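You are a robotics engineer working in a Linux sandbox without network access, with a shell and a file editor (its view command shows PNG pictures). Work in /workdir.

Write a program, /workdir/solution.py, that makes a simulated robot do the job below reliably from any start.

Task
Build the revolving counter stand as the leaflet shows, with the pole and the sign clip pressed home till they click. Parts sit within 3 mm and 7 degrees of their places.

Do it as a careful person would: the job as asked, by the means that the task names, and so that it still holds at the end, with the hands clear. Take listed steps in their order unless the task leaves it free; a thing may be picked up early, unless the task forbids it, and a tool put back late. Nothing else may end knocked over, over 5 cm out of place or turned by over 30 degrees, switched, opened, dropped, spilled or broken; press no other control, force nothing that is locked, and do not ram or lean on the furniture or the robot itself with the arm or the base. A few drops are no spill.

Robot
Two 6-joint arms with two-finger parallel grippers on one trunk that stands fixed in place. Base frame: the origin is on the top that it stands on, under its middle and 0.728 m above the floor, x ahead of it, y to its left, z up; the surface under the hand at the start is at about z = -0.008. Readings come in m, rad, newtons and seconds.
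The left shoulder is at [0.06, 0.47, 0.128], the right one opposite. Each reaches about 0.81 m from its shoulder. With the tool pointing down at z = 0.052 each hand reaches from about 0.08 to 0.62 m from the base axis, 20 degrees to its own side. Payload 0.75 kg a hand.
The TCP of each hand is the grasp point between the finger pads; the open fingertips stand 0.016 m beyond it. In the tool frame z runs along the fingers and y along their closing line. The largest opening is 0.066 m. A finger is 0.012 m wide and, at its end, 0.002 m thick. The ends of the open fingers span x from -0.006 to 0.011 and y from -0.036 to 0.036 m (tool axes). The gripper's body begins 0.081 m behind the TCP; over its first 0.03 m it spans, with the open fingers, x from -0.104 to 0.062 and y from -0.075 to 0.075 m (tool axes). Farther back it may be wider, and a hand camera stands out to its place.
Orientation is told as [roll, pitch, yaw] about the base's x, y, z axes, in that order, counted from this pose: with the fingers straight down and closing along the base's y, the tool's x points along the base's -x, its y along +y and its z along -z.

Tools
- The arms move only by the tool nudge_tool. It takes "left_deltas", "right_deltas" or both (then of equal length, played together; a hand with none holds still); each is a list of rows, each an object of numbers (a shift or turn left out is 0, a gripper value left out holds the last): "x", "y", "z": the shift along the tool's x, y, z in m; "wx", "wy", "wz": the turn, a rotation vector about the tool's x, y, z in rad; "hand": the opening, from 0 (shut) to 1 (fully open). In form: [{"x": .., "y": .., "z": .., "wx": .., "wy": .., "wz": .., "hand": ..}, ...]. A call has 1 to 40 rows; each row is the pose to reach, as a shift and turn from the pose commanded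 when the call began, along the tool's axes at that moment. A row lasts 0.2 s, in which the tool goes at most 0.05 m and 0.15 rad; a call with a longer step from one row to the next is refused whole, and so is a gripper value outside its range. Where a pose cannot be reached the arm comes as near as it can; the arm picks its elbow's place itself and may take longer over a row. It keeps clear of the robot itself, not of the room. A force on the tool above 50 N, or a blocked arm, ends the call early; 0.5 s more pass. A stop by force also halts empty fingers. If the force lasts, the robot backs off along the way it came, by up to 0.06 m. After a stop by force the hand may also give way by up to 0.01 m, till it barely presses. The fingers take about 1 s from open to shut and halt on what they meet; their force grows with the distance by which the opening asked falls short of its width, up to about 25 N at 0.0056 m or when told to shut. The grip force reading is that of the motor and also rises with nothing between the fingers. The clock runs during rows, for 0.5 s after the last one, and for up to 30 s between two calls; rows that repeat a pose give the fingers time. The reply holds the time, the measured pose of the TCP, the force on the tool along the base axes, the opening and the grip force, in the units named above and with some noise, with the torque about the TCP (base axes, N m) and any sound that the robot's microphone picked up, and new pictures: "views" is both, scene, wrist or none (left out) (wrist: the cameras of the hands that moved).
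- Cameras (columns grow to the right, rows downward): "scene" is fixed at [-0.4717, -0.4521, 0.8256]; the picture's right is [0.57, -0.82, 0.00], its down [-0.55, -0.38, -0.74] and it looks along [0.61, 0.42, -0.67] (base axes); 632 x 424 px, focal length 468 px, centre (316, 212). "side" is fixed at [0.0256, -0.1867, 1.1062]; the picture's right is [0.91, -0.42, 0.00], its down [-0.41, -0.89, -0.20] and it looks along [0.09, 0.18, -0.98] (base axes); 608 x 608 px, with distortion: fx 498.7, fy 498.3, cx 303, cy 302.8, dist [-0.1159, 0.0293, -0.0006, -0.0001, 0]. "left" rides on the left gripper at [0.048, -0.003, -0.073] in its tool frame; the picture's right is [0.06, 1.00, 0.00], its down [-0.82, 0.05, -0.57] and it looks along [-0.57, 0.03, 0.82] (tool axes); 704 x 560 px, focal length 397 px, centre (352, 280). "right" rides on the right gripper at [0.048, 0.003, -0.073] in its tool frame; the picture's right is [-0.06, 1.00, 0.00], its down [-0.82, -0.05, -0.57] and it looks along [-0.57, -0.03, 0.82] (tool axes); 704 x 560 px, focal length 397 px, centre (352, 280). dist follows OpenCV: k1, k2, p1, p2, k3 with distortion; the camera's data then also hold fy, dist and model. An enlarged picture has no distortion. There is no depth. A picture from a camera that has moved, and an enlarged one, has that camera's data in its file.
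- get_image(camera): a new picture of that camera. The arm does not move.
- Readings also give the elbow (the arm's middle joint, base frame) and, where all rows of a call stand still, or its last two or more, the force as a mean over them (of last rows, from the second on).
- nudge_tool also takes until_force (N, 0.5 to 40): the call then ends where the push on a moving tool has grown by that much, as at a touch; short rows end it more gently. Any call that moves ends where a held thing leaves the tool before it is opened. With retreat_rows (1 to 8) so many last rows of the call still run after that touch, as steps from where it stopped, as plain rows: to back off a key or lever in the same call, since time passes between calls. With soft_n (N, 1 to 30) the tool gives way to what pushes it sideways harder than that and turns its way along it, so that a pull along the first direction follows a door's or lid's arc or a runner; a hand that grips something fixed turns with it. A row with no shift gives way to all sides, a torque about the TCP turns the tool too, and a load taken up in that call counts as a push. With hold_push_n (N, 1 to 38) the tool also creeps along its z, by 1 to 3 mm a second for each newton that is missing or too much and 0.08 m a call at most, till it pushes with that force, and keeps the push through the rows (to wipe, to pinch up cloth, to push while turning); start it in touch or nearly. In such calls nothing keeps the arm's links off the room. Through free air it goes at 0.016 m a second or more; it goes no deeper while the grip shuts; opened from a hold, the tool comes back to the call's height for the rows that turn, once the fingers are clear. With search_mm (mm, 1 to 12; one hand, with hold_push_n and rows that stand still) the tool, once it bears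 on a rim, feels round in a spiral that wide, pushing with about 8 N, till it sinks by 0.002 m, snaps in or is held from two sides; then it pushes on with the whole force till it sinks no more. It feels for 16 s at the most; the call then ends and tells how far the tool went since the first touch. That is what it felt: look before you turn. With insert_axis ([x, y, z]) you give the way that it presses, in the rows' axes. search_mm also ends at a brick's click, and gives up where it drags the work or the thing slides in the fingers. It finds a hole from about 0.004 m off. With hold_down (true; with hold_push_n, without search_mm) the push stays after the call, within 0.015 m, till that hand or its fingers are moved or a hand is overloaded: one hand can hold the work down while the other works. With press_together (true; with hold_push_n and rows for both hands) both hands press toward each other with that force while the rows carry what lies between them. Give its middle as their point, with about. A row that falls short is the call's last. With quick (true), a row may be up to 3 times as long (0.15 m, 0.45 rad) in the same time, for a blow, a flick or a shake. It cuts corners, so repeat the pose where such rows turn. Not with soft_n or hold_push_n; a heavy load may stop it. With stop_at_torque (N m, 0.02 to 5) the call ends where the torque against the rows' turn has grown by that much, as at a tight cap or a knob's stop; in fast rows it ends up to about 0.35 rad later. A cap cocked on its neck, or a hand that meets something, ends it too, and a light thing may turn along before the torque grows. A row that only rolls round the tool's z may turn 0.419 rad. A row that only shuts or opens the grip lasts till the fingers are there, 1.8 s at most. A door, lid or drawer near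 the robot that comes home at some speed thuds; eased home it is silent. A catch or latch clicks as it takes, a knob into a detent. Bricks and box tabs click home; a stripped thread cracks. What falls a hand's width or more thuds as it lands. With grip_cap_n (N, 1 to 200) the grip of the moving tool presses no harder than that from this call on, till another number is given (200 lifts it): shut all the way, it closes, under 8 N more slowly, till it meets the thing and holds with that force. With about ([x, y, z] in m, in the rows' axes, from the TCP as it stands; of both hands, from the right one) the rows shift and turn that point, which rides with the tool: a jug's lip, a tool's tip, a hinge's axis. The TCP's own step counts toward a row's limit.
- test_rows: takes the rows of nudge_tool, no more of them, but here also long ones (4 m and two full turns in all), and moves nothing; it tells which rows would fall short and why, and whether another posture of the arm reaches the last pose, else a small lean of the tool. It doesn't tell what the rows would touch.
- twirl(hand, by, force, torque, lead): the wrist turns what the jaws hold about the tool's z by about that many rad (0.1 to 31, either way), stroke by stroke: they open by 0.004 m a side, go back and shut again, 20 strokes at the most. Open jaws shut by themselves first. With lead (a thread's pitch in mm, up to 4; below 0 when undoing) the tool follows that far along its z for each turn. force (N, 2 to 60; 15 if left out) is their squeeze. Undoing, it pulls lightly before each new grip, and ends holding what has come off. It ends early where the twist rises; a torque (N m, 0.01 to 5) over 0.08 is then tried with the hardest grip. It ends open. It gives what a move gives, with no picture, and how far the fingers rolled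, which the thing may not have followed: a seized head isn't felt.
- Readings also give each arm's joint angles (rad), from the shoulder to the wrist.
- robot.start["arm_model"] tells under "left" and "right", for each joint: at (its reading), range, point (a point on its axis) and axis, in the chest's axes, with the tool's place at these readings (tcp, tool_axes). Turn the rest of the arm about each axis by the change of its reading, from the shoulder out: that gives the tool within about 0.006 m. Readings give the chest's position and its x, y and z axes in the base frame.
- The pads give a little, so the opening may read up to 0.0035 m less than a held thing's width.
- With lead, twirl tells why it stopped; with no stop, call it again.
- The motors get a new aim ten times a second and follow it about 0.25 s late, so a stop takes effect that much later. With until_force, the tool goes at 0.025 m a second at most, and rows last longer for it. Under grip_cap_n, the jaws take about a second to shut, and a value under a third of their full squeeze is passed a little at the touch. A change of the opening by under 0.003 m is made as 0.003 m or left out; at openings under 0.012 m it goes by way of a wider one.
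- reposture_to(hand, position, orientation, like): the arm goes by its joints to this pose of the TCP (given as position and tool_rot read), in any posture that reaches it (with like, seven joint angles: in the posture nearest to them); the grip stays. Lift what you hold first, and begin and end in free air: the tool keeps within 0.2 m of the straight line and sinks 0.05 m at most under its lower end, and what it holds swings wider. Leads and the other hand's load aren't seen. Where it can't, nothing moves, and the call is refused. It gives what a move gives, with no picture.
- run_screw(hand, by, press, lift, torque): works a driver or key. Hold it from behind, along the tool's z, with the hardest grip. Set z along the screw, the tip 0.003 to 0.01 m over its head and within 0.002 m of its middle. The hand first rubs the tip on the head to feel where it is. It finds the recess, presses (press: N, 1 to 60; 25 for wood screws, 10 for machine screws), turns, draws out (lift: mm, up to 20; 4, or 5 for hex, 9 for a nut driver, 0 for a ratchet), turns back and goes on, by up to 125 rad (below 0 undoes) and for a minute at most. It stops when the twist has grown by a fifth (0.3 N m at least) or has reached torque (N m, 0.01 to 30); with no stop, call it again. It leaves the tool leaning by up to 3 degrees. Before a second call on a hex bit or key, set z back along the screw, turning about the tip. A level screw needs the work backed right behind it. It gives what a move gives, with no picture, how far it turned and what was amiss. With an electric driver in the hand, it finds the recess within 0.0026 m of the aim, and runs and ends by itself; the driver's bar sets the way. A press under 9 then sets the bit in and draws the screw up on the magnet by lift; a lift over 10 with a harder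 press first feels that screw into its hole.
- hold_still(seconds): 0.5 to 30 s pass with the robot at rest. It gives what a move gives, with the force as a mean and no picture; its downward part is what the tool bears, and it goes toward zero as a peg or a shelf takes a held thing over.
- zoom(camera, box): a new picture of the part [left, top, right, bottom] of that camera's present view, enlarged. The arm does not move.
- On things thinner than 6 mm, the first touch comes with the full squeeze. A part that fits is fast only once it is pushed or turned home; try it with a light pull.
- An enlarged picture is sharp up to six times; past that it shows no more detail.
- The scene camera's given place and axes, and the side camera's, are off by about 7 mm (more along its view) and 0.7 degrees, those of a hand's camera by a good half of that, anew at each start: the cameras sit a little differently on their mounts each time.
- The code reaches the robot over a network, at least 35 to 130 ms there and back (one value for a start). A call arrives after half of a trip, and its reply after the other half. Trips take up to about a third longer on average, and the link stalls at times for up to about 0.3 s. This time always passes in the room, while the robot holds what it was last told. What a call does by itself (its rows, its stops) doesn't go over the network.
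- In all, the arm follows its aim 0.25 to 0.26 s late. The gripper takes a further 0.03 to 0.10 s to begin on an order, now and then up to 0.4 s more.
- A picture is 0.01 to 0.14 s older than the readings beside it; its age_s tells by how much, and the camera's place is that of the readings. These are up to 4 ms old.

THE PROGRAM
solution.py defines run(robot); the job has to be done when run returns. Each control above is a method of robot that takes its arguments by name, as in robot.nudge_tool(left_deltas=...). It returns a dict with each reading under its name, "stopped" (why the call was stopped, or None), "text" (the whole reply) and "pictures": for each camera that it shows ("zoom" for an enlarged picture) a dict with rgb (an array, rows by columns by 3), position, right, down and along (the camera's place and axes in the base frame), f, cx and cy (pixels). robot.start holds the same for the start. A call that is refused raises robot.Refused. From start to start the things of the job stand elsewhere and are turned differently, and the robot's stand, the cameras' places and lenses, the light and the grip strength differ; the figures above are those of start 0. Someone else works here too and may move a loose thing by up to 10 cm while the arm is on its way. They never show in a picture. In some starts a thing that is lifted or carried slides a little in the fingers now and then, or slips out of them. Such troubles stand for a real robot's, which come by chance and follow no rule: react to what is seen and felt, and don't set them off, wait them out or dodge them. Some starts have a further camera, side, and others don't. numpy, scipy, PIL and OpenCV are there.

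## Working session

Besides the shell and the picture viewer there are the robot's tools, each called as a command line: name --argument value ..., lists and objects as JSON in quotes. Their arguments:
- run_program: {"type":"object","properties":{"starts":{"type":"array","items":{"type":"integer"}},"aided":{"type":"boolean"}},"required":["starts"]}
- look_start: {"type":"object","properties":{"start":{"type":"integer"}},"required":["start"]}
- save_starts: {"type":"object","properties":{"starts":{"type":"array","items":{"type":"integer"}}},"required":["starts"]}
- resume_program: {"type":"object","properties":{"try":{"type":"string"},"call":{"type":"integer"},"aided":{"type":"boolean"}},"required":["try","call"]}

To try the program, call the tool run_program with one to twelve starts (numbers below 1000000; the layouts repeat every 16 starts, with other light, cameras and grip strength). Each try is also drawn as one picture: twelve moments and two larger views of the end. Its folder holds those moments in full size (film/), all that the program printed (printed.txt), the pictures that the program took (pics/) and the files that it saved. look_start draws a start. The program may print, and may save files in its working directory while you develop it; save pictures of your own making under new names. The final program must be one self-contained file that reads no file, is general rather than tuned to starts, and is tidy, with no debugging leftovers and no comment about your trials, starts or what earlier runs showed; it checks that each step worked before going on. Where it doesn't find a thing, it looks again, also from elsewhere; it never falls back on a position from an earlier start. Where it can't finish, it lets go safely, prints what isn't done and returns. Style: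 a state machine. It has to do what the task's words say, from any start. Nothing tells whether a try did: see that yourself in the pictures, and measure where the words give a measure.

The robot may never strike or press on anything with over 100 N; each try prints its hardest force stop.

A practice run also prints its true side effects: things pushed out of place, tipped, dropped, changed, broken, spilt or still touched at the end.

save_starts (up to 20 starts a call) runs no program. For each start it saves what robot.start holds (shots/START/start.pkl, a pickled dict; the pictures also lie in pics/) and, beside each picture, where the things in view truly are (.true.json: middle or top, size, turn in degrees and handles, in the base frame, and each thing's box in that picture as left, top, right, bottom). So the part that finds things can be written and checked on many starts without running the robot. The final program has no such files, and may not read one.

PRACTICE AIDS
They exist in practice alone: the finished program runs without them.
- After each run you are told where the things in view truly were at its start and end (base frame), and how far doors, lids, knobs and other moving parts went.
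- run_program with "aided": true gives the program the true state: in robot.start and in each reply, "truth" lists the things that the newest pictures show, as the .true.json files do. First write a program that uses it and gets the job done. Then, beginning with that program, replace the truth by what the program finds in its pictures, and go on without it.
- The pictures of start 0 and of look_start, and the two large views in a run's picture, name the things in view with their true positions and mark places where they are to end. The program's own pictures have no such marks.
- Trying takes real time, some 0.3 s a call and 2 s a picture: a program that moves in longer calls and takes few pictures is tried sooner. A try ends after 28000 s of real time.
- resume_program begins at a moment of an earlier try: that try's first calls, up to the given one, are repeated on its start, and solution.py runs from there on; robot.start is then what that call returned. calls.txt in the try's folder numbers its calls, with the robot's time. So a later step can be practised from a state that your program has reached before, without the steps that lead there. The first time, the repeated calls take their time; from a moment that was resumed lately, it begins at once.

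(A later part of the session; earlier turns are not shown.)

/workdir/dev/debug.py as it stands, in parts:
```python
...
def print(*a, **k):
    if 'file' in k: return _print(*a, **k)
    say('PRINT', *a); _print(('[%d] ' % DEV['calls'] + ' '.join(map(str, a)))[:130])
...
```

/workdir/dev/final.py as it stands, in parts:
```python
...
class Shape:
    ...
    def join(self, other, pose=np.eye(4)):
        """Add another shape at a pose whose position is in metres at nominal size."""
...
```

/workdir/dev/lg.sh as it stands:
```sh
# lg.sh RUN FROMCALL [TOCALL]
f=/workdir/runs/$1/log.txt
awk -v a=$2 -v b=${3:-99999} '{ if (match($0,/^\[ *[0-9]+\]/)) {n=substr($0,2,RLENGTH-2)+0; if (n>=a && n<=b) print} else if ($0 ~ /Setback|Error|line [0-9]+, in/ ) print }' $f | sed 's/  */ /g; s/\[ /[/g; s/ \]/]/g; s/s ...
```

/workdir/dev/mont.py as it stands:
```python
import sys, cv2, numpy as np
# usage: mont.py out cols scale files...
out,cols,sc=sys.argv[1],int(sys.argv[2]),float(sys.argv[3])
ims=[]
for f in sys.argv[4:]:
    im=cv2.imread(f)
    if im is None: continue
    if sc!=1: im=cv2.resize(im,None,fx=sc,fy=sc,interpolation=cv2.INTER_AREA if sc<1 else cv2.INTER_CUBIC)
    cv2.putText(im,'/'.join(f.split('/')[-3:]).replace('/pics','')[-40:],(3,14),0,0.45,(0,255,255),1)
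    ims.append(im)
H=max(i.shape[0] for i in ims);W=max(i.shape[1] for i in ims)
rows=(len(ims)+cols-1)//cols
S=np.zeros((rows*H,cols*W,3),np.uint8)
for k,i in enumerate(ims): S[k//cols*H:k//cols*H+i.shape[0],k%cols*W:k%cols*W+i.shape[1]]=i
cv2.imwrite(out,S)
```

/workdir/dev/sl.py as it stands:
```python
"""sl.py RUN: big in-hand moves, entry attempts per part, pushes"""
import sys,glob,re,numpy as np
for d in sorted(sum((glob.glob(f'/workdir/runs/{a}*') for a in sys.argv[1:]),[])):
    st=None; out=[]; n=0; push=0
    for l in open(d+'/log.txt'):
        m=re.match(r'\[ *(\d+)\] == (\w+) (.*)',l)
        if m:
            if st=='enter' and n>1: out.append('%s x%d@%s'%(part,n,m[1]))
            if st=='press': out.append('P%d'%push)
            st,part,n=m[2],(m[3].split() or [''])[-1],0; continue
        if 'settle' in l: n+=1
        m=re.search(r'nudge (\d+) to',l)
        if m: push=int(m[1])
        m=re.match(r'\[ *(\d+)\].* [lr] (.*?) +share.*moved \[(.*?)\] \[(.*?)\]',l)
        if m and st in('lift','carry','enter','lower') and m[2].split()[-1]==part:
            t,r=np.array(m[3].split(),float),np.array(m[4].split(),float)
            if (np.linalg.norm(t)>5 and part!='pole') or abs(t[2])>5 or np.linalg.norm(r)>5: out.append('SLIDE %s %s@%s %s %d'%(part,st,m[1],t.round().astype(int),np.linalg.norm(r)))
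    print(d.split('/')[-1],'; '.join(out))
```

run_program --starts '[81,82,83,84,85,86]' --aided true

```text
start 81: the program ran to its end; ended at 476 s after 398 calls; force stops 0; side effects: none; picture: runs/027_start81/film.png
truly, at the start (base frame, m): cast stand foot middle [0.156, 0.086, 0.016], turned -98.0 degrees; bearing ring middle [-0.004, 0.162, -0.003], turned -74.0 degrees; hook hub middle [0.026, 0.296, 0.004], turned -36.0 degrees; display hook middle [0.088, -0.159, 0.016], turned 7.0 degrees; display hook middle [0.093, -0.205, 0.016], turned 7.0 degrees; display hook middle [0.099, -0.252, 0.016], turned 7.0 degrees; display hook middle [0.105, -0.299, 0.016], turned 7.0 degrees; sign card middle [0.257, -0.25, 0.029], turned -83.0 degrees; stand pole middle [0.208, 0.258, 0.119], turned -83.0 degrees; sign clip middle [0.117, -0.089, 0.01], turned -99.0 degrees; leaflet middle [0.452, -0.208, 0.125], turned -92.0 degrees; carton of carded spares middle [0.451, 0.58, 0.04], turned -87.0 degrees
truly, at the end (base frame, m): cast stand foot middle [0.156, 0.086, 0.016], turned -98.0 degrees; bearing ring middle [0.156, 0.086, 0.181], turned 164.0 degrees; hook hub middle [0.156, 0.086, 0.2], turned -16.0 degrees; display hook middle [0.096, 0.102, 0.212], turned 164.0 degrees; display hook middle [0.173, 0.145, 0.212], turned 74.0 degrees; display hook middle [0.215, 0.069, 0.212], turned -16.0 degrees; display hook middle [0.14, 0.026, 0.213], turned -104.0 degrees; sign card middle [0.156, 0.087, 0.293], turned -105.0 degrees; stand pole middle [0.156, 0.086, 0.131], turned -109.0 degrees; sign clip middle [0.156, 0.086, 0.256], turned -105.0 degrees; leaflet middle [0.452, -0.208, 0.125], turned -92.0 degrees
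[73] FAULT ('lift', 'bearing ring', 0.03)
[77] Setback: the bearing ring has left the fingers
[124] FAULT ('lift', 'hub', 0.03)
[128] Setback: the hub has left the fingers
[172] FAULT ('lift', 'hook', 0.012)
[324] FAULT ('lift', 'sign clip', 0.015)
[328] Setback: the sign clip has left the fingers
[369] FAULT ('lift', 'sign card', 0.01)
[398] The stand is built.

start 82: the program ran to its end; ended at 469 s after 359 calls; force stops 0; side effects: none; picture: runs/027_start82/film.png
truly, at the start (base frame, m): cast stand foot middle [0.179, 0.067, 0.018], turned -81.0 degrees; bearing ring middle [0.135, 0.202, -0.001], turned -100.0 degrees; hook hub middle [0.074, 0.293, 0.006], turned -48.0 degrees; display hook middle [0.096, -0.158, 0.019], turned 0.0 degrees; display hook middle [0.096, -0.208, 0.019], turned 0.0 degrees; display hook middle [0.096, -0.257, 0.019], turned 0.0 degrees; display hook middle [0.097, -0.307, 0.019], turned 0.0 degrees; sign card middle [0.251, -0.272, 0.032], turned -90.0 degrees; stand pole middle [0.262, 0.238, 0.127], turned -90.0 degrees; sign clip middle [0.239, -0.094, 0.012], turned -110.0 degrees; leaflet middle [0.41, -0.336, 0.136], turned -84.0 degrees; carton of carded spares middle [0.541, 0.529, 0.04], turned -94.0 degrees
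truly, at the end (base frame, m): cast stand foot middle [0.179, 0.067, 0.018], turned -81.0 degrees; bearing ring middle [0.179, 0.067, 0.193], turned -163.0 degrees; hook hub middle [0.178, 0.067, 0.213], turned 77.0 degrees; display hook middle [0.114, 0.081, 0.226], turned 167.0 degrees; display hook middle [0.193, 0.131, 0.226], turned 77.0 degrees; display hook middle [0.242, 0.053, 0.226], turned -13.0 degrees; display hook middle [0.164, 0.003, 0.226], turned -102.0 degrees; sign card middle [0.181, 0.067, 0.311], turned -103.0 degrees; stand pole middle [0.179, 0.067, 0.14], turned -119.0 degrees; sign clip middle [0.179, 0.067, 0.272], turned -103.0 degrees; leaflet middle [0.41, -0.336, 0.136], turned -84.0 degrees
[26] FAULT ('foot', 'pole', (0.05, -0.04))
[359] The stand is built.

start 83: the program ran to its end; ended at 680 s after 555 calls; force stops 0; side effects: none; picture: runs/027_start83/film.png
truly, at the start (base frame, m): cast stand foot middle [0.132, 0.137, 0.015], turned -94.0 degrees; bearing ring middle [0.036, 0.291, -0.004], turned -119.0 degrees; hook hub middle [0.161, 0.297, 0.003], turned -42.0 degrees; display hook middle [0.076, -0.095, 0.016], turned -1.0 degrees; display hook middle [0.076, -0.143, 0.016], turned -1.0 degrees; display hook middle [0.075, -0.191, 0.016], turned -1.0 degrees; display hook middle [0.075, -0.239, 0.016], turned -1.0 degrees; sign card middle [0.232, -0.209, 0.028], turned -91.0 degrees; stand pole middle [0.248, 0.301, 0.121], turned -91.0 degrees; sign clip middle [0.169, -0.058, 0.009], turned -108.0 degrees; leaflet middle [0.426, -0.243, 0.123], turned -108.0 degrees; carton of carded spares middle [0.53, 0.589, 0.056], turned -95.0 degrees
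truly, at the end (base frame, m): cast stand foot middle [0.132, 0.137, 0.015], turned -94.0 degrees; bearing ring middle [0.132, 0.137, 0.185], turned 107.0 degrees; hook hub middle [0.132, 0.137, 0.204], turned -13.0 degrees; display hook middle [0.12, -0.01, -0.004], turned -42.0 degrees; display hook middle [0.07, 0.152, 0.216], turned 167.0 degrees; display hook middle [0.193, 0.123, 0.216], turned -13.0 degrees; display hook middle [0.117, 0.076, 0.216], turned -103.0 degrees; sign card middle [0.133, 0.137, 0.299], turned -101.0 degrees; stand pole middle [0.132, 0.137, 0.134], turned -118.0 degrees; sign clip middle [0.132, 0.137, 0.262], turned -101.0 degrees; leaflet middle [0.426, -0.243, 0.123], turned -108.0 degrees
[106] Setback: the left arm was short of its aim
[118] Setback: the hub is not seen in the hand
[119] Setback: the left arm was stopped in row 1 (left hand): the held thing left the tool; the commanded pose is now the measured
[122] Setback: the hub is not where it was
[165] FAULT ('lift', 'hook', 0.045)
[169] Setback: the hook has left the fingers
[174] Setback: the hook is not seen in its place
[422] Setback: the hook is not where it was
[555] The stand is built.

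start 84: the program ran to its end; ended at 540 s after 413 calls; force stops 1, the hardest at 50 N; side effects: none; picture: runs/027_start84/film.png
truly, at the start (base frame, m): cast stand foot middle [0.178, 0.032, 0.022], turned -105.0 degrees; bearing ring middle [0.042, 0.231, 0.002], turned -91.0 degrees; hook hub middle [0.141, 0.338, 0.01], turned -32.0 degrees; display hook middle [0.083, -0.161, 0.023], turned 2.0 degrees; display hook middle [0.085, -0.211, 0.023], turned 2.0 degrees; display hook middle [0.087, -0.261, 0.023], turned 2.0 degrees; display hook middle [0.089, -0.311, 0.023], turned 2.0 degrees; sign card middle [0.242, -0.269, 0.036], turned -88.0 degrees; stand pole middle [0.232, 0.241, 0.131], turned -88.0 degrees; sign clip middle [0.167, -0.139, 0.015], turned -101.0 degrees; leaflet middle [0.458, -0.223, 0.122], turned -75.0 degrees
truly, at the end (base frame, m): cast stand foot middle [0.179, 0.032, 0.022], turned -105.0 degrees; bearing ring middle [0.178, 0.032, 0.198], turned 135.0 degrees; hook hub middle [0.178, 0.032, 0.217], turned 73.0 degrees; display hook middle [0.115, 0.051, 0.23], turned 163.0 degrees; display hook middle [0.197, 0.095, 0.23], turned 73.0 degrees; display hook middle [0.241, 0.013, 0.23], turned -17.0 degrees; display hook middle [0.159, -0.031, 0.23], turned -107.0 degrees; sign card middle [0.179, 0.031, 0.316], turned -108.0 degrees; stand pole middle [0.179, 0.032, 0.145], turned -100.0 degrees; sign clip middle [0.179, 0.032, 0.277], turned -107.0 degrees; leaflet middle [0.458, -0.223, 0.122], turned -75.0 degrees
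[311] FAULT ('lift', 'sign clip', 0.05)
[315] Setback: the sign clip has left the fingers
[320] Setback: the sign clip is not seen in its place
[353] While pressing, the right arm was stopped in row 1 (right hand): the force on the tool passed its limit at 50 N (the reading
[366] FAULT ('lift', 'sign card', 0.04)
[413] The stand is built.

start 85: the program ran to its end; ended at 497 s after 380 calls; force stops 0; side effects: none; picture: runs/027_start85/film.png
truly, at the start (base frame, m): cast stand foot middle [0.193, 0.031, 0.02], turned -128.0 degrees; bearing ring middle [0.123, 0.24, 0.002], turned -73.0 degrees; hook hub middle [0.1, 0.316, 0.009], turned -51.0 degrees; display hook middle [0.077, -0.158, 0.02], turned -5.0 degrees; display hook middle [0.073, -0.202, 0.02], turned -5.0 degrees; display hook middle [0.069, -0.247, 0.02], turned -5.0 degrees; display hook middle [0.065, -0.292, 0.02], turned -5.0 degrees; sign card middle [0.226, -0.279, 0.032], turned -95.0 degrees; stand pole middle [0.283, 0.228, 0.118], turned -95.0 degrees; sign clip middle [0.184, -0.127, 0.014], turned -79.0 degrees; leaflet middle [0.43, -0.136, 0.135], turned -98.0 degrees; carton of carded spares middle [0.587, 0.493, 0.103], turned 156.0 degrees
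truly, at the end (base frame, m): cast stand foot middle [0.193, 0.031, 0.02], turned -128.0 degrees; bearing ring middle [0.192, 0.031, 0.178], turned 71.0 degrees; hook hub middle [0.192, 0.031, 0.196], turned -19.0 degrees; display hook middle [0.136, 0.049, 0.208], turned 161.0 degrees; display hook middle [0.211, 0.087, 0.208], turned 71.0 degrees; display hook middle [0.248, 0.012, 0.208], turned -19.0 degrees; display hook middle [0.174, -0.025, 0.208], turned -108.0 degrees; sign card middle [0.193, 0.032, 0.285], turned -109.0 degrees; stand pole middle [0.193, 0.031, 0.13], turned -115.0 degrees; sign clip middle [0.193, 0.031, 0.25], turned -109.0 degrees; leaflet middle [0.43, -0.136, 0.135], turned -98.0 degrees
[71] FAULT ('lift', 'bearing ring', 0.15)
[75] Setback: the bearing ring has left the fingers
[80] Setback: the bearing ring is not seen in its place
[126] FAULT ('lift', 'hub', 0.12)
[130] Setback: the hub has left the fingers
[135] Setback: the hub is not seen in its place
[380] The stand is built.

start 86: the program ran to its end; ended at 116 s after 81 calls; force stops 10, the hardest at 64 N; side effects: none; picture: runs/027_start86/film.png
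truly, at the start (base frame, m): cast stand foot middle [0.162, 0.101, 0.025], turned -84.0 degrees; bearing ring middle [0.013, 0.176, 0.005], turned -63.0 degrees; hook hub middle [0.199, 0.38, 0.013], turned -41.0 degrees; display hook middle [0.088, -0.142, 0.026], turned 4.0 degrees; display hook middle [0.092, -0.192, 0.026], turned 4.0 degrees; display hook middle [0.096, -0.243, 0.026], turned 4.0 degrees; display hook middle [0.099, -0.293, 0.026], turned 4.0 degrees; sign card middle [0.25, -0.246, 0.039], turned -86.0 degrees; stand pole middle [0.224, 0.264, 0.136], turned -86.0 degrees; sign clip middle [0.187, -0.076, 0.018], turned -83.0 degrees; carton of carded spares middle [0.481, 0.574, 0.105], turned 0.0 degrees; leaflet middle [0.44, -0.165, 0.132], turned -92.0 degrees
truly, at the end (base frame, m): cast stand foot middle [0.162, 0.101, 0.025], turned -84.0 degrees; bearing ring middle [0.013, 0.176, 0.005], turned -63.0 degrees; hook hub middle [0.199, 0.38, 0.013], turned -41.0 degrees; display hook middle [0.088, -0.142, 0.026], turned 4.0 degrees; display hook middle [0.092, -0.192, 0.026], turned 4.0 degrees; display hook middle [0.096, -0.243, 0.026], turned 4.0 degrees; display hook middle [0.099, -0.293, 0.026], turned 4.0 degrees; sign card middle [0.25, -0.246, 0.039], turned -86.0 degrees; stand pole middle [0.219, 0.272, 0.136], turned -119.0 degrees; sign clip middle [0.187, -0.076, 0.018], turned -83.0 degrees; leaflet middle [0.44, -0.165, 0.132], turned -92.0 degrees
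[32] FAULT ('lift', 'pole', 0.06)
[36] Setback: the left arm was stopped in row 4 (left hand): the force on the tool passed its limit at 64 N (the readings are from
[38] Setback: the left arm was stopped in row 4 (left hand): the force on the tool passed its limit at 57 N (the readings are from
[40] Setback: the left arm was stopped in row 4 (left hand): the force on the tool passed its limit at 59 N (the readings are from
[42] Setback: the left arm was stopped in row 4 (left hand): the force on the tool passed its limit at 60 N (the readings are from
[44] Setback: the left arm was stopped in row 4 (left hand): the force on the tool passed its limit at 57 N (the readings are from
[46] Setback: the left arm was stopped in row 3 (left hand): the force on the tool passed its limit at 61 N (the readings are from
[48] Setback: the left arm was stopped in row 3 (left hand): the force on the tool passed its limit at 59 N (the readings are from
[50] Setback: the left arm was stopped in row 3 (left hand): the force on the tool passed its limit at 60 N (the readings are from
[52] Setback: the left arm was stopped in row 3 (left hand): the force on the tool passed its limit at 61 N (the readings are from
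[54] Setback: the left arm was stopped in row 3 (left hand): the force on the tool passed its limit at 60 N (the readings are from
[81] Not fitted: pole, bearing ring, hub, hook, hook, hook, hook, sign clip, sign card
```

```bash
cd /workdir/dev && bash lg.sh 027_start86 26 42 | cut -c1-260; echo; bash lg.sh 027_start86 54 70 | cut -c1-200
```

```text
[26] v012 l foot 0.87 n 131 sur 0.8 moved [1. 0.6 -0.9] [-0. 0.1 -0.] off [7.8 3.1 -1.7]
[26] v012 l hook 0.90 n 99 sur 1.0 moved [-0.1 0.8 0.3] [0.5 0. 1.3] off [1.7 2.1 -6.2]
[26] v012 l hook 0.90 n 94 sur 0.9 moved [1.4 -0.8 0.1] [0.4 0.2 0.1] off [3. 2. -5.5]
[26] v012 l sign clip 0.77 n 215 sur 0.8 moved [0.1 0.4 1.] [-0.1 0.1 -0.3] off [4.4 2.3 -1.3]
[26] == choose_hand pole
[26] == approach pole
[28] v013 l pole's block 0.85 n 169 sur 1.2 moved [1.9 -0.5 0.6] [0. 0.1 -0.4] off [8.5 1.3 -0.2]
[28] v013 l pole 0.88 n 182 sur 0.6 moved [0.3 -0.1 -0.4] [0.1 0.2 -0.] off [9.2 1.1 -0.1]
[28] == grasp pole
[29] glide miss [1. -1. 0.3] [0.1 0.3 0.1] F [0.3 0.5 6.5]
[30] v014 l pole's block 0.93 n 129 sur 0.8 moved [0.4 -0.1 -0.3] [-0. -0.1 0.1] off [8.2 1.5 1.]
[30] v014 l pole 0.88 n 141 sur 0.6 moved [-0.1 0.2 0.1] [-0. 0. 0.] off [9.2 1. 0.8]
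[31] glide miss [0.2 -0.5 0.6] [-0.2 -0.1 0.1] F [-7.5 8.3 -4.9]
[31] settle 0 from [0.2 -0.5 0.6] to [0.2 -0.5 0.6] [-0.2 -0.1 0.1]
[32] fingers 0.0 -> 13.7
[32] == lift pole
[32] PRINT FAULT ('lift', 'pole', 0.06)
[33] glide miss [-0.3 -0.3 1.5] [0. 0.1 0.1] F [-7.1 7. -10.2]
[34] fingers 20.7 -> 20.7
[35] fingers 0.0 -> 13.7
[35] == carry pole
[36] STOPPED stopped in row 4 (left hand): the force on the tool passed its limit at 64 N (the readings are from after the stop); the commanded pose i
[36] PRINT Setback: the left arm was stopped in row 4 (left hand): the force on the tool passed its limit at 64 N (the readings are from after the sto
[36] == recover pole
[36] == lift pole
[36] == carry pole
[38] STOPPED stopped in row 4 (left hand): the force on the tool passed its limit at 57 N (the readings are from after the stop); the commanded pose i
[38] PRINT Setback: the left arm was stopped in row 4 (left hand): the force on the tool passed its limit at 57 N (the readings are from after the sto
[38] == recover pole
[38] == lift pole
[38] == carry pole
[40] STOPPED stopped in row 4 (left hand): the force on the tool passed its limit at 59 N (the readings are from after the stop); the commanded pose i
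[40] PRINT Setback: the left arm was stopped in row 4 (left hand): the force on the tool passed its limit at 59 N (the readings are from after the sto
[40] == recover pole
[40] == lift pole
[40] == carry pole
[42] STOPPED stopped in row 4 (left hand): the force on the tool passed its limit at 60 N (the readings are from after the stop); the commanded pose i
[42] PRINT Setback: the left arm was stopped in row 4 (left hand): the force on the tool passed its limit at 60 N (the readings are from after the sto
[42] == recover pole
[42] == lift pole
[42] == carry pole

[54] STOPPED stopped in row 3 (left hand): the force on the tool passed its limit at 60 N (the readings are from after the stop); the commanded pose i
[54] PRINT Setback: the left arm was stopped in row 3 (left hand): the force on the tool passed its limit at 60 N (the readings are from after the sto
[54] == give_up pole
[55] glide miss [-7.6 -25.9 0.7] [-3.3 -1.1 -2.9] F [3.3 -5.9 -2.8]
[55] == set_down pole
[58] v015 l pole 0.80 n 106 sur 2.2 moved [2.9 -0.8 39.9] [0.5 -4.2 1.1] off [10.1 1.5 0.7]
[58] TRIAL pole 7 of 8 [0.36 0.36 0.39] max 0.80
[62] settle 4 from [-0.9 -0.4 34.7] to [-0.8 -0. -0.3] [0.8 -0.1 2.7]
[63] nudge to [0.5 -0.2 -1.1] [0.3 -0.5 2.9] h 32.4 F [-4. 6. -2.]
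[64] nudge to [-0.4 0.4 -1.] [0.3 -0.5 3.2] h 29.4 F [5. -3. 7.]
[65] nudge to [0.2 -0.6 -1.] [-0.1 -0.8 3.] h 26.4 F [-5. 4. -3.]
[66] nudge to [-0.3 0. -0.6] [0. -0.7 2.1] h 23.0 F [9. -9. 8.]
[67] nudge to [-0.6 0.4 -0.4] [0.2 -0.5 1.7] h 19.4 F [10. -10. 8.]
[68] nudge to [-0.1 -0.6 -0.9] [-0.4 -0.9 1.4] h 16.2 F [-5. 6. -5.]
[69] nudge to [-0.5 -0.3 -0.3] [-0.3 -0.7 0.5] h 12.5 F [9. -10. 9.]
[70] nudge to [0.4 -0.1 -0.2] [-0.3 -0.7 0.6] h 8.7 F [10. -10. 8.]
```

```bash
cd /workdir/dev && bash lg.sh 027_start83 102 140 | cut -c1-220
```

```text
[102] v034 l hub 0.91 n 239 sur 2.1 moved [2.5 1.4 -0.2] [-0.2 0.1 0.] off [-4.2 -1.8 1.1]
[102] == grasp hub
[103] glide miss [0.8 -0.2 0.2] [-0.1 0.1 0.3] F [2.9 1.1 9.7]
[104] v035 l hub 0.85 n 187 sur 1.2 moved [0.4 -0.1 0.3] [0.1 0. -0.] off [-4.2 -1.4 0.8]
[105] SHORT ["left hand out of reach, approached as far as the arm can: row 2 (row 2: the arm would meet the robot's body; short by 0.005 m and 0.0 ra
[106] PRINT Setback: the left arm was short of its aim
[106] == recover hub
[107] fingers 36.7 -> 36.2
[108] glide miss [-0.2 -1.2 0.8] [-0.2 -0. -0.2] F [1. -3.3 -11.7]
[108] == choose_hand hub
[108] == approach hub
[111] v036 l hub 0.89 n 238 sur 1.9 moved [0.8 1.7 0.7] [-0.3 0.1 -0.1] off [-4.6 -1.2 0.5]
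[111] == grasp hub
[112] glide miss [-0.5 0.2 -1.3] [0.1 0. -0.1] F [-1. -3. 8.]
[113] v037 l hub 0.85 n 187 sur 0.7 moved [-0.1 0.3 0.3] [-0.1 -0.1 -0.] off [-4.6 -1.1 0.4]
[114] glide miss [-0. -1.7 0.2] [0.1 0.1 -0.1] F [-1.3 -2.7 8.]
[115] settle 1 from [-0. -1.7 0.2] to [-0.2 0.7 0.4] [0.6 -0.1 0.7]
[116] fingers 0.0 -> 20.2
[116] == lift hub
[117] glide miss [1.2 0.1 -0.] [0. -0.3 0.3] F [-0.8 -0.5 -11.1]
[118] v038 l hub REJECTED 0.88 merit 0.58 n 245/247
[118] NOT SEEN hub 14 of 38 [0.05 0.05 0.06] max 0.88
[118] PRINT Setback: the hub is not seen in the hand
[118] == recover hub
[118] == lift hub
[118] == carry hub
[119] STOPPED stopped in row 1 (left hand): the held thing left the tool; the commanded pose is now the measured one
[119] PRINT Setback: the left arm was stopped in row 1 (left hand): the held thing left the tool; the commanded pose is now the measured one
[119] == recover hub
[119] == choose_hand hub
[119] == approach hub
[122] v039 l hub REJECTED 0.90 merit 0.69 n 201/250
[122] NOT SEEN hub 2 of 3 [0.25 0.24 0.9] max 0.90
[122] PRINT Setback: the hub is not where it was
[122] == recover hub
[122] == find hub
[124] v040 l foot 0.86 n 181 sur 1.9 moved [3. 1.2 0.9] [0. 0. -0.] off [-6. -2.3 0.4]
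[124] v040 l hook 0.92 n 126 sur 1.0 moved [-0.1 -1.7 -0.2] [0.4 0. 0.8] off [-5.9 -3.7 -3.9]
[124] v040 l pole's block 0.98 n 147 sur 0.7 moved [-0.6 -0.7 -0.1] [0. -0. -0.1] off [110.1 162.4 -13.4]
[124] v040 l sign clip 0.62 n 63 sur 0.4 moved [0.5 -0.7 0.3] [0. 0. 0.] off [-5.6 -0.3 -0.2]
[124] v040 l hub 0.85 n 156 sur 0.6 moved [-0.2 -0.4 -0.1] [1.2 -0. -5.] off [-4.1 -1.4 0.3]
[124] == choose_hand hub
[124] == approach hub
[126] v041 l hub 0.89 n 241 sur 1.1 moved [0.4 0.8 0.4] [-0.1 0. 0.1] off [-4.2 -1.2 0.2]
[126] == grasp hub
[127] glide miss [-0.8 -0.1 -0.3] [-0.1 0.1 0.] F [-3.1 -2.6 8.]
[128] v042 l hub 0.85 n 191 sur 0.7 moved [-0.2 0.2 0.1] [-0.1 -0. -0.] off [-4.2 -1.4 0.3]
[129] glide miss [-0.3 0.1 0.5] [0.1 0.2 0.1] F [-2.1 -2.9 6.7]
[129] settle 0 from [-0.3 0.1 0.5] to [-0.3 0.1 0.5] [0.1 0.2 0.1]
[130] fingers 0.0 -> 20.2
[130] == lift hub
[131] glide miss [0.3 -0.8 0.2] [-0.1 -0.2 -0.2] F [0.8 -0.3 -12.3]
[132] v043 l hub 0.77 n 154 sur 1.4 moved [0.1 -0.3 0.3] [0.3 0.3 0.4] off [-4.4 -1.5 -0.3]
[132] == carry hub
[134] v044 l hub 0.78 n 153 sur 0.9 moved [-0.1 -0.1 -0.] [0.1 -0.1 0.1] off [-5.4 -3.6 -0.5]
[137] v045 l bearing ring 0.96 n 33 sur 1.0 moved [-1.3 0.2 -0.1] [-0. -0.1 -0.] off [-5.8 -1.4 -0.2]
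[137] v046 r bearing ring 0.87 n 61 sur 0.9 moved [1.4 0.3 -0.6] [0. 0.2 -0.] off [-5.8 -1.8 -0.3]
[137] v045 l pole 0.88 n 63 sur 0.5 moved [0.1 -0.3 0.] [0.1 0. -0.1] off [-5.6 -2.6 0.1]
[137] v046 r pole 0.77 n 78 sur 0.4 moved [0. 0.3 -0.1] [-0.1 0. 0.1] off [-5.5 -2.6 0.2]
[137] v045 l hub 0.77 n 153 sur 0.6 moved [-0.1 -0.1 -0.2] [0.1 -0.7 0.1] off [-5.3 -2. -0.7]
[137] v046 r hub REJECTED 0.83 merit 0.65 n 260/280
[137] TRIAL hub 1 of 3 [0.79 0.8 0.79] max 0.80
[138] glide miss [0.1 0.6 -0.3] [-0. -0.1 0.1] F [4.3 -4.5 8.]
[138] == enter hub
[140] v047 l bearing ring 0.94 n 38 sur 0.6 moved [-0.3 0. -0.1] [0. 0. -0.] off [-5.5 -1.8 -0.1]
[140] v048 r bearing ring 0.84 n 62 sur 0.5 moved [0.2 -0. -0.3] [0. 0.1 -0.] off [-5.5 -1.9 -0.1]
[140] v047 l pole 0.90 n 34 sur 0.3 moved [0. -0.1 -0.] [0. -0. -0.] off [-5.4 -2.7 0.2]
[140] v048 r pole 0.80 n 51 sur 0.3 moved [-0.1 0. -0.1] [-0. -0. 0.] off [-5.4 -2.7 0.3]
[140] v047 l hub 0.75 n 153 sur 0.6 moved [0.1 -0. -0.1] [-0. 0.2 0.] off [-5.5 -2.9 -1.1]
[140] v048 r hub 0.82 n 261 sur 4.0 moved [-1.4 -0.6 0.5] [-0.7 0.4 -0.9] off [-3.4 -1.5 -0.3]
```

```bash
cd /workdir/dev && R=../runs/027_start83; python3 mont.py m.png 2 0.8 $R/v037.jpg $R/v038.jpg $R/v039.jpg $R/v043.jpg; python3 - <<'E'
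import pickle
s,log,_=pickle.load(open('/workdir/runs/027_start83/rec.pkl','rb'))
for i in range(115,122):
    n,kw,r=log[i]; print(i+1,n,r.get('time'),r.get('left_width'),r.get('left_gripper_force'),r.get('left_position'),r.get('heard'),[ (e['centre'],e['yaw'],e.get('tilt')) for e in r.get('truth',[]) if e['name']=='hook hub'])
E
```

```text
116 nudge_tool 166.9 0.0202 30.8 [0.1411, 0.2749, 0.0155] None [([0.162, 0.296, 0.003], -42.0, 0)]
117 nudge_tool 168.9 0.0213 0.2 [0.1404, 0.2745, 0.0655] None [([0.157, 0.293, 0.034], -42.0, 35)]
118 get_image None None None None None [([0.143, 0.282, 0.005], -42.0, 1)]
119 nudge_tool 174.8 0.0 22.8 [0.141, 0.2725, 0.0672] None [([0.137, 0.278, 0.003], -73.0, 0)]
120 reposture_to 175.6 0.0 23.4 [0.1409, 0.2725, 0.0672] None [([0.137, 0.278, 0.003], -73.0, 0)]
121 nudge_tool 179.4 0.0371 0.1 [0.1326, 0.3151, 0.0771] None [([0.137, 0.278, 0.003], -73.0, 0)]
122 get_image None None None None None [([0.137, 0.278, 0.003], -73.0, 0)]
```

View /workdir/dev/m.png

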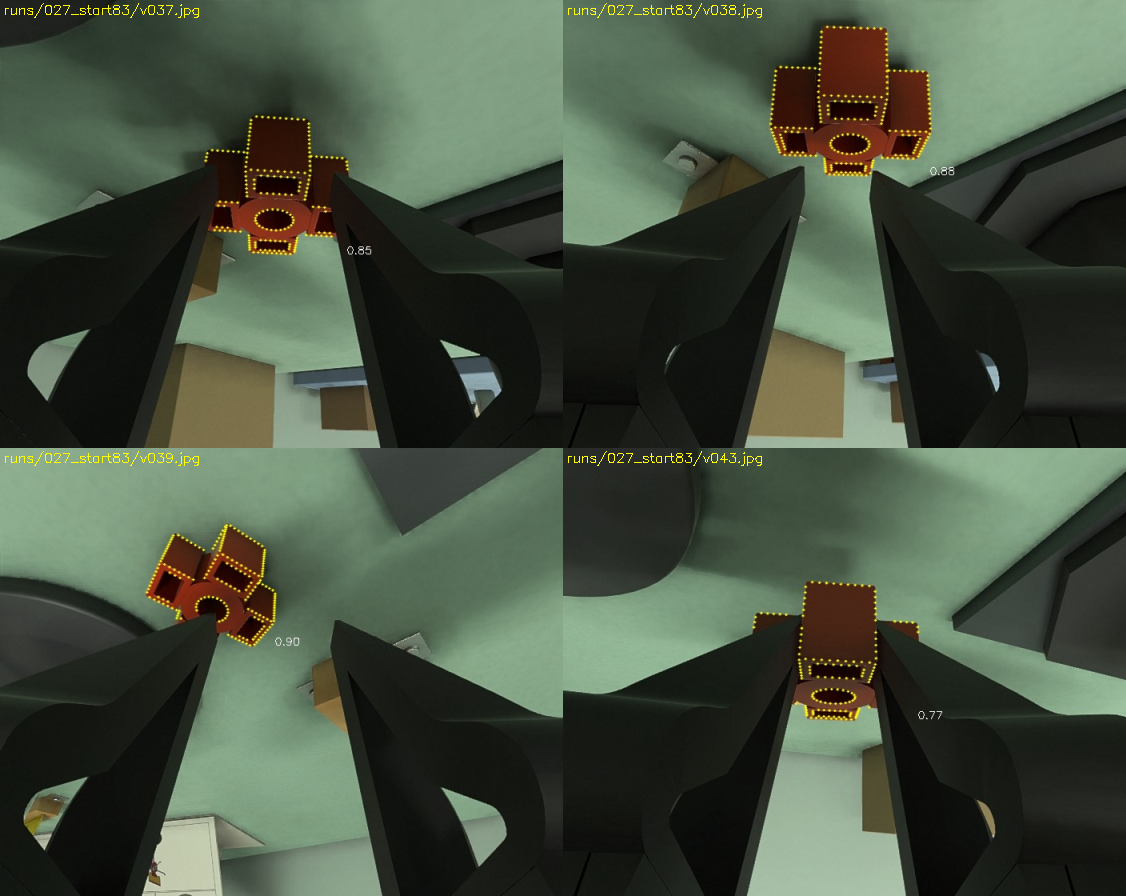

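```bash
cd /workdir/dev && for r in 018 019 020 021 022 023 024 025 026; do python3 sl.py $r 2>/dev/null; done | python3 -c "
import sys,re
n=0
for l in sys.stdin:
    n+=1
    ev=re.findall(r'SLIDE (\w+) (\w+)@(\d+) \[([-\d ]+)\] (\d+)',l)
    ev=[(a,b,c,d,e) for a,b,c,d,e in ev if not (a=='card' and b=='carry')]
    if ev: print(l.split()[0],'; '.join('%s %s@%s [%s] %s'%e for e in ev)[:230])
print(n)"; python3 - <<'E'
import pickle,glob
for f in sorted(glob.glob('/workdir/runs/02*/rec.pkl')):
    try: s,log,_=pickle.load(open(f,'rb'))
    except Exception: continue
    shut={'left':None,'right':None}; ev=[]
    for i,(n,kw,r) in enumerate(log):
        for side in shut:
            rows=kw.get(side+'_deltas')
            if rows and 'hand' in rows[-1]: shut[side]=(i,r[side+'_width']) if rows[-1]['hand']==0 and r[side+'_width']>0.0005 else None
            if shut[side] and side+'_gripper_force' in r and r[side+'_gripper_force']<10: ev.append((i+1,i-shut[side][0],shut[side][1],r[side+'_width'],r[side+'_gripper_force']))
        if r.get('stopped') and 'left the tool' in r['stopped']: ev.append((i+1,'LEFT'))
    if ev: print(f.split('/')[3],ev[:5])
E
```

```text
019_start7 hub carry@100 [ 6 -2  6] 9
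019_start8 card lift@308 [14  0  8] 11
020_start8 card enter@346 [-4 -6  4] 12
022_start1 pole enter@43 [-6  0 12] 4; pole enter@90 [ 2 -2  5] 0
022_start3 hook carry@167 [-1 -1  1] 5; hook carry@261 [0 0 0] 5
023_start44 clip carry@313 [-15   0  12] 1
023_start46 pole lift@34 [ 0 -1 33] 0; hub lift@120 [12  1  7] 26
024_start45 clip lift@304 [-16  -1  12] 1
024_start51 card lift@339 [-4  0  3] 0
024_start56 pole lift@34 [ 0 -2 20] 0; hook carry@190 [0 0 0] 6
024_start58 clip lift@307 [-8  0  5] 1
025_start41 hook lift@165 [2 0 6] 7; card lift@403 [-5  0  3] 0
025_start68 pole lift@34 [ 1  0 29] 0
026_start76 hook carry@153 [ 0 -1  1] 5
026_start78 hub lift@115 [2 0 3] 6
026_start79 clip carry@284 [5 0 1] 2
65
024_start45 [(328, 'LEFT')]
027_start83 [(117, 1, 0.0202, 0.0213, 0.2), (119, 'LEFT')]
```

```bash
cd /workdir/dev && cat sl.py; bash lg.sh 024_start45 300 332 | cut -c1-170 | head -80; ls -d ../runs/0[12]*/log.txt | wc -l;  ls -d ../runs/0[12]*/rec.pkl | wc -l
```

```text
"""sl.py RUN: big in-hand moves, entry attempts per part, pushes"""
import sys,glob,re,numpy as np
for d in sorted(sum((glob.glob(f'/workdir/runs/{a}*') for a in sys.argv[1:]),[])):
    st=None; out=[]; n=0; push=0
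    for l in open(d+'/log.txt'):
        m=re.match(r'\[ *(\d+)\] == (\w+) (.*)',l)
        if m:
            if st=='enter' and n>1: out.append('%s x%d@%s'%(part,n,m[1]))
            if st=='press': out.append('P%d'%push)
            st,part,n=m[2],(m[3].split() or [''])[-1],0; continue
        if 'settle' in l: n+=1
        m=re.search(r'nudge (\d+) to',l)
        if m: push=int(m[1])
        m=re.match(r'\[ *(\d+)\].* [lr] (.*?) +share.*moved \[(.*?)\] \[(.*?)\]',l)
        if m and st in('lift','carry','enter','lower') and m[2].split()[-1]==part:
            t,r=np.array(m[3].split(),float),np.array(m[4].split(),float)
            if (np.linalg.norm(t)>5 and part!='pole') or abs(t[2])>5 or np.linalg.norm(r)>5: out.append('SLIDE %s %s@%s %s %d'%(part,st,m[1],t.round().astype(int),np.linalg.norm(r)))
    print(d.split('/')[-1],'; '.join(out))
[300] v098 r sign clip 0.84 n 181 sur 1.0 moved [0.2 0.1 0.4] [-0.1 0. -0.] off [-0.6 2.2 0.]
[301] glide miss [0.3 -0.4 0.2] [0. 0.1 -0.2] F [-4.7 -9. 4.3]
[301] settle 0 from [0.3 -0.4 0.2] to [0.3 -0.4 0.2] [0. 0.1 -0.2]
[302] fingers 0.0 -> 9.2
[302] == lift sign clip
[303] glide miss [-2.4 0.2 1.1] [0.3 0.3 0.3] F [0.4 0.4 -9.4]
[304] v099 r sign clip 0.91 n 132 sur 2.2 moved [-15.6 -0.6 11.9] [1.3 0.3 1.2] off [0.1 1.5 0.7]
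[304] TRIAL sign clip 33 of 34 [0.42 0.49 0.91] max 0.92
[304] == carry sign clip
[306] v100 r sign clip 0.90 n 131 sur 1.8 moved [-0.5 0. 0.8] [-0.2 -0.3 -0.] off [-1.1 1.5 2.3]
[309] v102 l hub 0.91 n 102 sur 0.7 moved [0. -0.5 0.2] [0.1 -0.1 -0.] off [-1.3 2.3 2.1]
[309] v101 r pole 0.84 n 57 sur 1.0 moved [0.1 -1.3 -0.1] [0.1 0. -0.1] off [-1.6 2.1 1.8]
[309] v102 l pole 0.82 n 59 sur 0.2 moved [-0. 0.1 0.1] [-0. 0. 0.] off [-1.6 2.1 1.8]
[309] v101 r sign clip 0.92 n 130 sur 0.6 moved [-0.1 0. 0.1] [-0.1 -0.1 -0.] off [-1.5 1.8 2.2]
[309] v102 l sign clip 0.90 n 172 sur 1.3 moved [-0.1 0.4 0.1] [0.2 0. -0.1] off [-1. 1.7 2.2]
[310] glide miss [-0.9 0.6 0.1] [0.2 -0.2 0.3] F [4.2 17.7 6.5]
[310] == enter sign clip
[312] v103 r hub 0.92 n 35 sur 1.0 moved [-0.6 0.4 0.1] [-0. -0. -0.] off [-1.2 2.5 2.1]
[312] v104 l hub 0.92 n 98 sur 0.9 moved [-0.1 0.2 -0.1] [0. -0.1 -0.] off [-1. 2.4 2.1]
[312] v103 r pole 0.92 n 37 sur 0.1 moved [-0. -0. -0.] [0. -0. -0.] off [-1.4 2.3 1.8]
[312] v104 l pole 0.85 n 59 sur 0.2 moved [-0. 0. -0.] [-0. 0. 0.] off [-1.4 2.2 1.8]
[312] v103 r sign clip 0.90 n 131 sur 0.6 moved [-0. 0. 0.] [-0.1 -0.1 -0.1] off [-0.7 2.2 1.7]
[312] v104 l sign clip 0.94 n 171 sur 1.0 moved [-0.1 0.2 0.] [-0. 0. -0.1] off [-0.5 2.2 1.7]
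[313] settle 1 from [-1.3 1. -4.6] to [0.5 -0.2 -1.1] [0.1 -0.4 -0.]
[314] nudge to [0.4 -0.3 0.4] [0.1 -0.2 0.] h 14.4 F [3. 8. 6.]
[315] nudge to [2.1 -0.9 -2.3] [0.2 -0.1 -0.5] h 12.7 F [-0. 2. 2.]
[316] nudge to [0.7 0.4 -1.6] [0.4 -0.1 -0.] h 10.3 F [3. 7. 6.]
[317] nudge to [0.8 0.3 -0.7] [0.4 -0.3 -0.1] h 7.0 F [0. 8. 6.]
[317] == lower sign clip
[318] nudge to [0.9 0.3 0.5] [0.5 -0. 0.] h 2.5 F [3. 10. 5.]
[319] nudge to [0.2 -0.7 -2.9] [0. 0.1 0.4] h 1.4 F [3. 12. 12.]
[320] nudge 2.5 to [0.3 -0.9 -3.9] [-0.2 0.1 0.6] h 1.3 F [1. 5. 15.]
[321] nudge 5.0 to [0.5 -0.7 -3.9] [-0.5 0.3 0.3] h 1.3 F [1. 2. 13.]
[322] v105 r sign clip 0.90 n 131 sur 0.6 moved [-0. 0. 0.1] [-0. -0. -0.] off [-1.5 1.8 1.6]
[322] == press sign clip
[323] nudge 8 to [0.7 1. -0.6] [-0.4 0.1 0.2] h -0.1 F [1. 12. 21.]
[324] nudge 14 to [0.9 1.5 -1.5] [0. 0. 0.1] h -0.6 F [-3. -7. 10.]
[325] nudge 20 to [0.8 1.4 -2.] [-0.1 -0.1 -0.1] h -0.6 F [2. 15. 39.]
[326] nudge 26 to [0.9 1.5 -1.9] [-0.1 -0. -0.2] h -0.8 F [0. 2. 29.]
[327] nudge 32 to [1. 1.8 -1.8] [-0. -0.1 -0.3] h -0.9 F [4. 18. 44.]
[328] HEARD snap
[328] STOPPED stopped in row 1 (right hand): the held thing left the tool; the commanded pose is now the measured one
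[328] PRINT While pressing, the right arm was stopped in row 1 (right hand): the held thing left the tool; the commanded pose is now the measured one
[328] == release sign clip
[330] fingers 28.1 -> 28.0
[331] glide miss [-1.1 -0. -9.5] [-1.4 0.3 0.2] F [1.4 1.2 -8.1]
[331] == check sign clip
93
80
```

```bash
cd /workdir/dev && bash lg.sh 027_start83 165 176 | cut -c1-170; grep -n "==\|PRINT" ../runs/027_start83/log.txt | sed -n '/174\]/,$p' | cut -d: -f2- | cut -c1-60 | tr '\n' ';' | cut -c1-2600
```

```text
[165] fingers 0.0 -> 16.8
[165] == lift hook
[165] PRINT FAULT ('lift', 'hook', 0.045)
[166] glide miss [-1.2 -3.5 2.8] [0.1 0.1 -0.2] F [-0.4 0.3 -9.6]
[167] fingers 23.9 -> 24.0
[168] fingers 0.0 -> 0.0
[168] == carry hook
[169] PRINT Setback: the hook has left the fingers
[169] == recover hook
[169] == release hook
[171] fingers 31.9 -> 32.0
[172] glide miss [-0.7 -3.5 5.2] [0.4 -0.1 -0.] F [0.5 1.2 -8.1]
[172] == check hook
[174] v055 r hub 0.86 n 64 sur 2.4 moved [-2.3 2.5 0.7] [-0.3 -0.1 0.2] off [-4.1 0.6 0.4]
[174] v054 l pole 0.88 n 51 sur 0.7 moved [-0.9 0.6 -0.1] [-0.1 -0.1 -0.] off [-3.5 -0.5 0.7]
[174] v055 r pole 0.90 n 60 sur 0.6 moved [0.2 -0.2 0.] [0. 0.1 -0.1] off [-3.5 -0.2 0.8]
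[174] v055 r hook REJECTED 0.60 merit 0.37 n 24/152
[174] NOT SEEN hook 2 of 8 [0. 0.28 0.6] max 0.60
[174] PRINT Setback: the hook is not seen in its place
[174] == recover hook
[174] == find hook
[176] v056 r sign card 0.90 n 169 sur 0.6 moved [0.6 -0. -0.2] [-0.1 0.1 -0.3] off [-0.2 1. 2.5]
[176] v056 r hook 0.91 n 110 sur 1.8 moved [-2.7 -1.6 0.9] [-0. -0.1 0.3] off [-3. -0.3 -2.5]
[176] v056 r hook 0.89 n 119 sur 1.4 moved [-1.2 1.1 -0.1] [0.5 -0.2 -1.7] off [-2.9 1. -3.]
[176] v056 r hook 0.90 n 116 sur 0.9 moved [-0.9 -0.6 0.6] [-0.2 -0.1 0.4] off [-2.6 -0. -2.4]
[176] v056 r sign clip 0.82 n 187 sur 0.8 moved [1. -0.6 1.] [0.2 0.1 -0.7] off [-2.4 1. 0.2]
[176] == choose_hand hook
[176] == approach hook
[174] PRINT Setback: the hook is not seen in its place;[174] == recover hook;[174] == find hook;[176] == choose_hand hook;[176] == approach hook;[178] == grasp hook;[182] == lift hook;[184] == carry hook;[190] == enter hook;[200] == lower hook;[203] == release hook;[206] == check hook;[208] == choose_hand hook;[209] == turn_hub hook;[215] == choose_hand hook;[215] == approach hook;[217] == grasp hook;[225] == lift hook;[227] == carry hook;[233] == enter hook;[251] == lower hook;[252] == release hook;[255] == check hook;[257] == choose_hand hook;[258] == turn_hub hook;[264] == choose_hand hook;[264] == approach hook;[266] == grasp hook;[271] == lift hook;[273] == carry hook;[279] == enter hook;[399] == lower hook;[403] == release hook;[406] == check hook;[408] == find hook;[419] == choose_hand hook;[420] == approach hook;[422] PRINT Setback: the hook is not where it was;[422] == recover hook;[422] == find hook;[433] == choose_hand hook;[434] == approach hook;[436] == grasp hook;[440] == lift hook;[442] == carry hook;[448] == enter hook;[455] == lower hook;[458] == release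 hook;[461] == check hook;[463] == choose_hand sign clip;[464] == approach sign clip;[466] == grasp sign clip;[475] == lift sign clip;[477] == carry sign clip;[483] == enter sign clip;[498] == lower sign clip;[502] == press sign clip;[505] == release sign clip;[508] == check sign clip;[510] == choose_hand sign card;[511] == approach sign card;[514] == grasp sign card;[523] == lift sign card;[525] == carry sign card;[531] == enter sign card;[543] == lower sign card;[548] == release sign card;[551] == check sign card;[553] == finish sign card;[555] PRINT The stand is built.;
```

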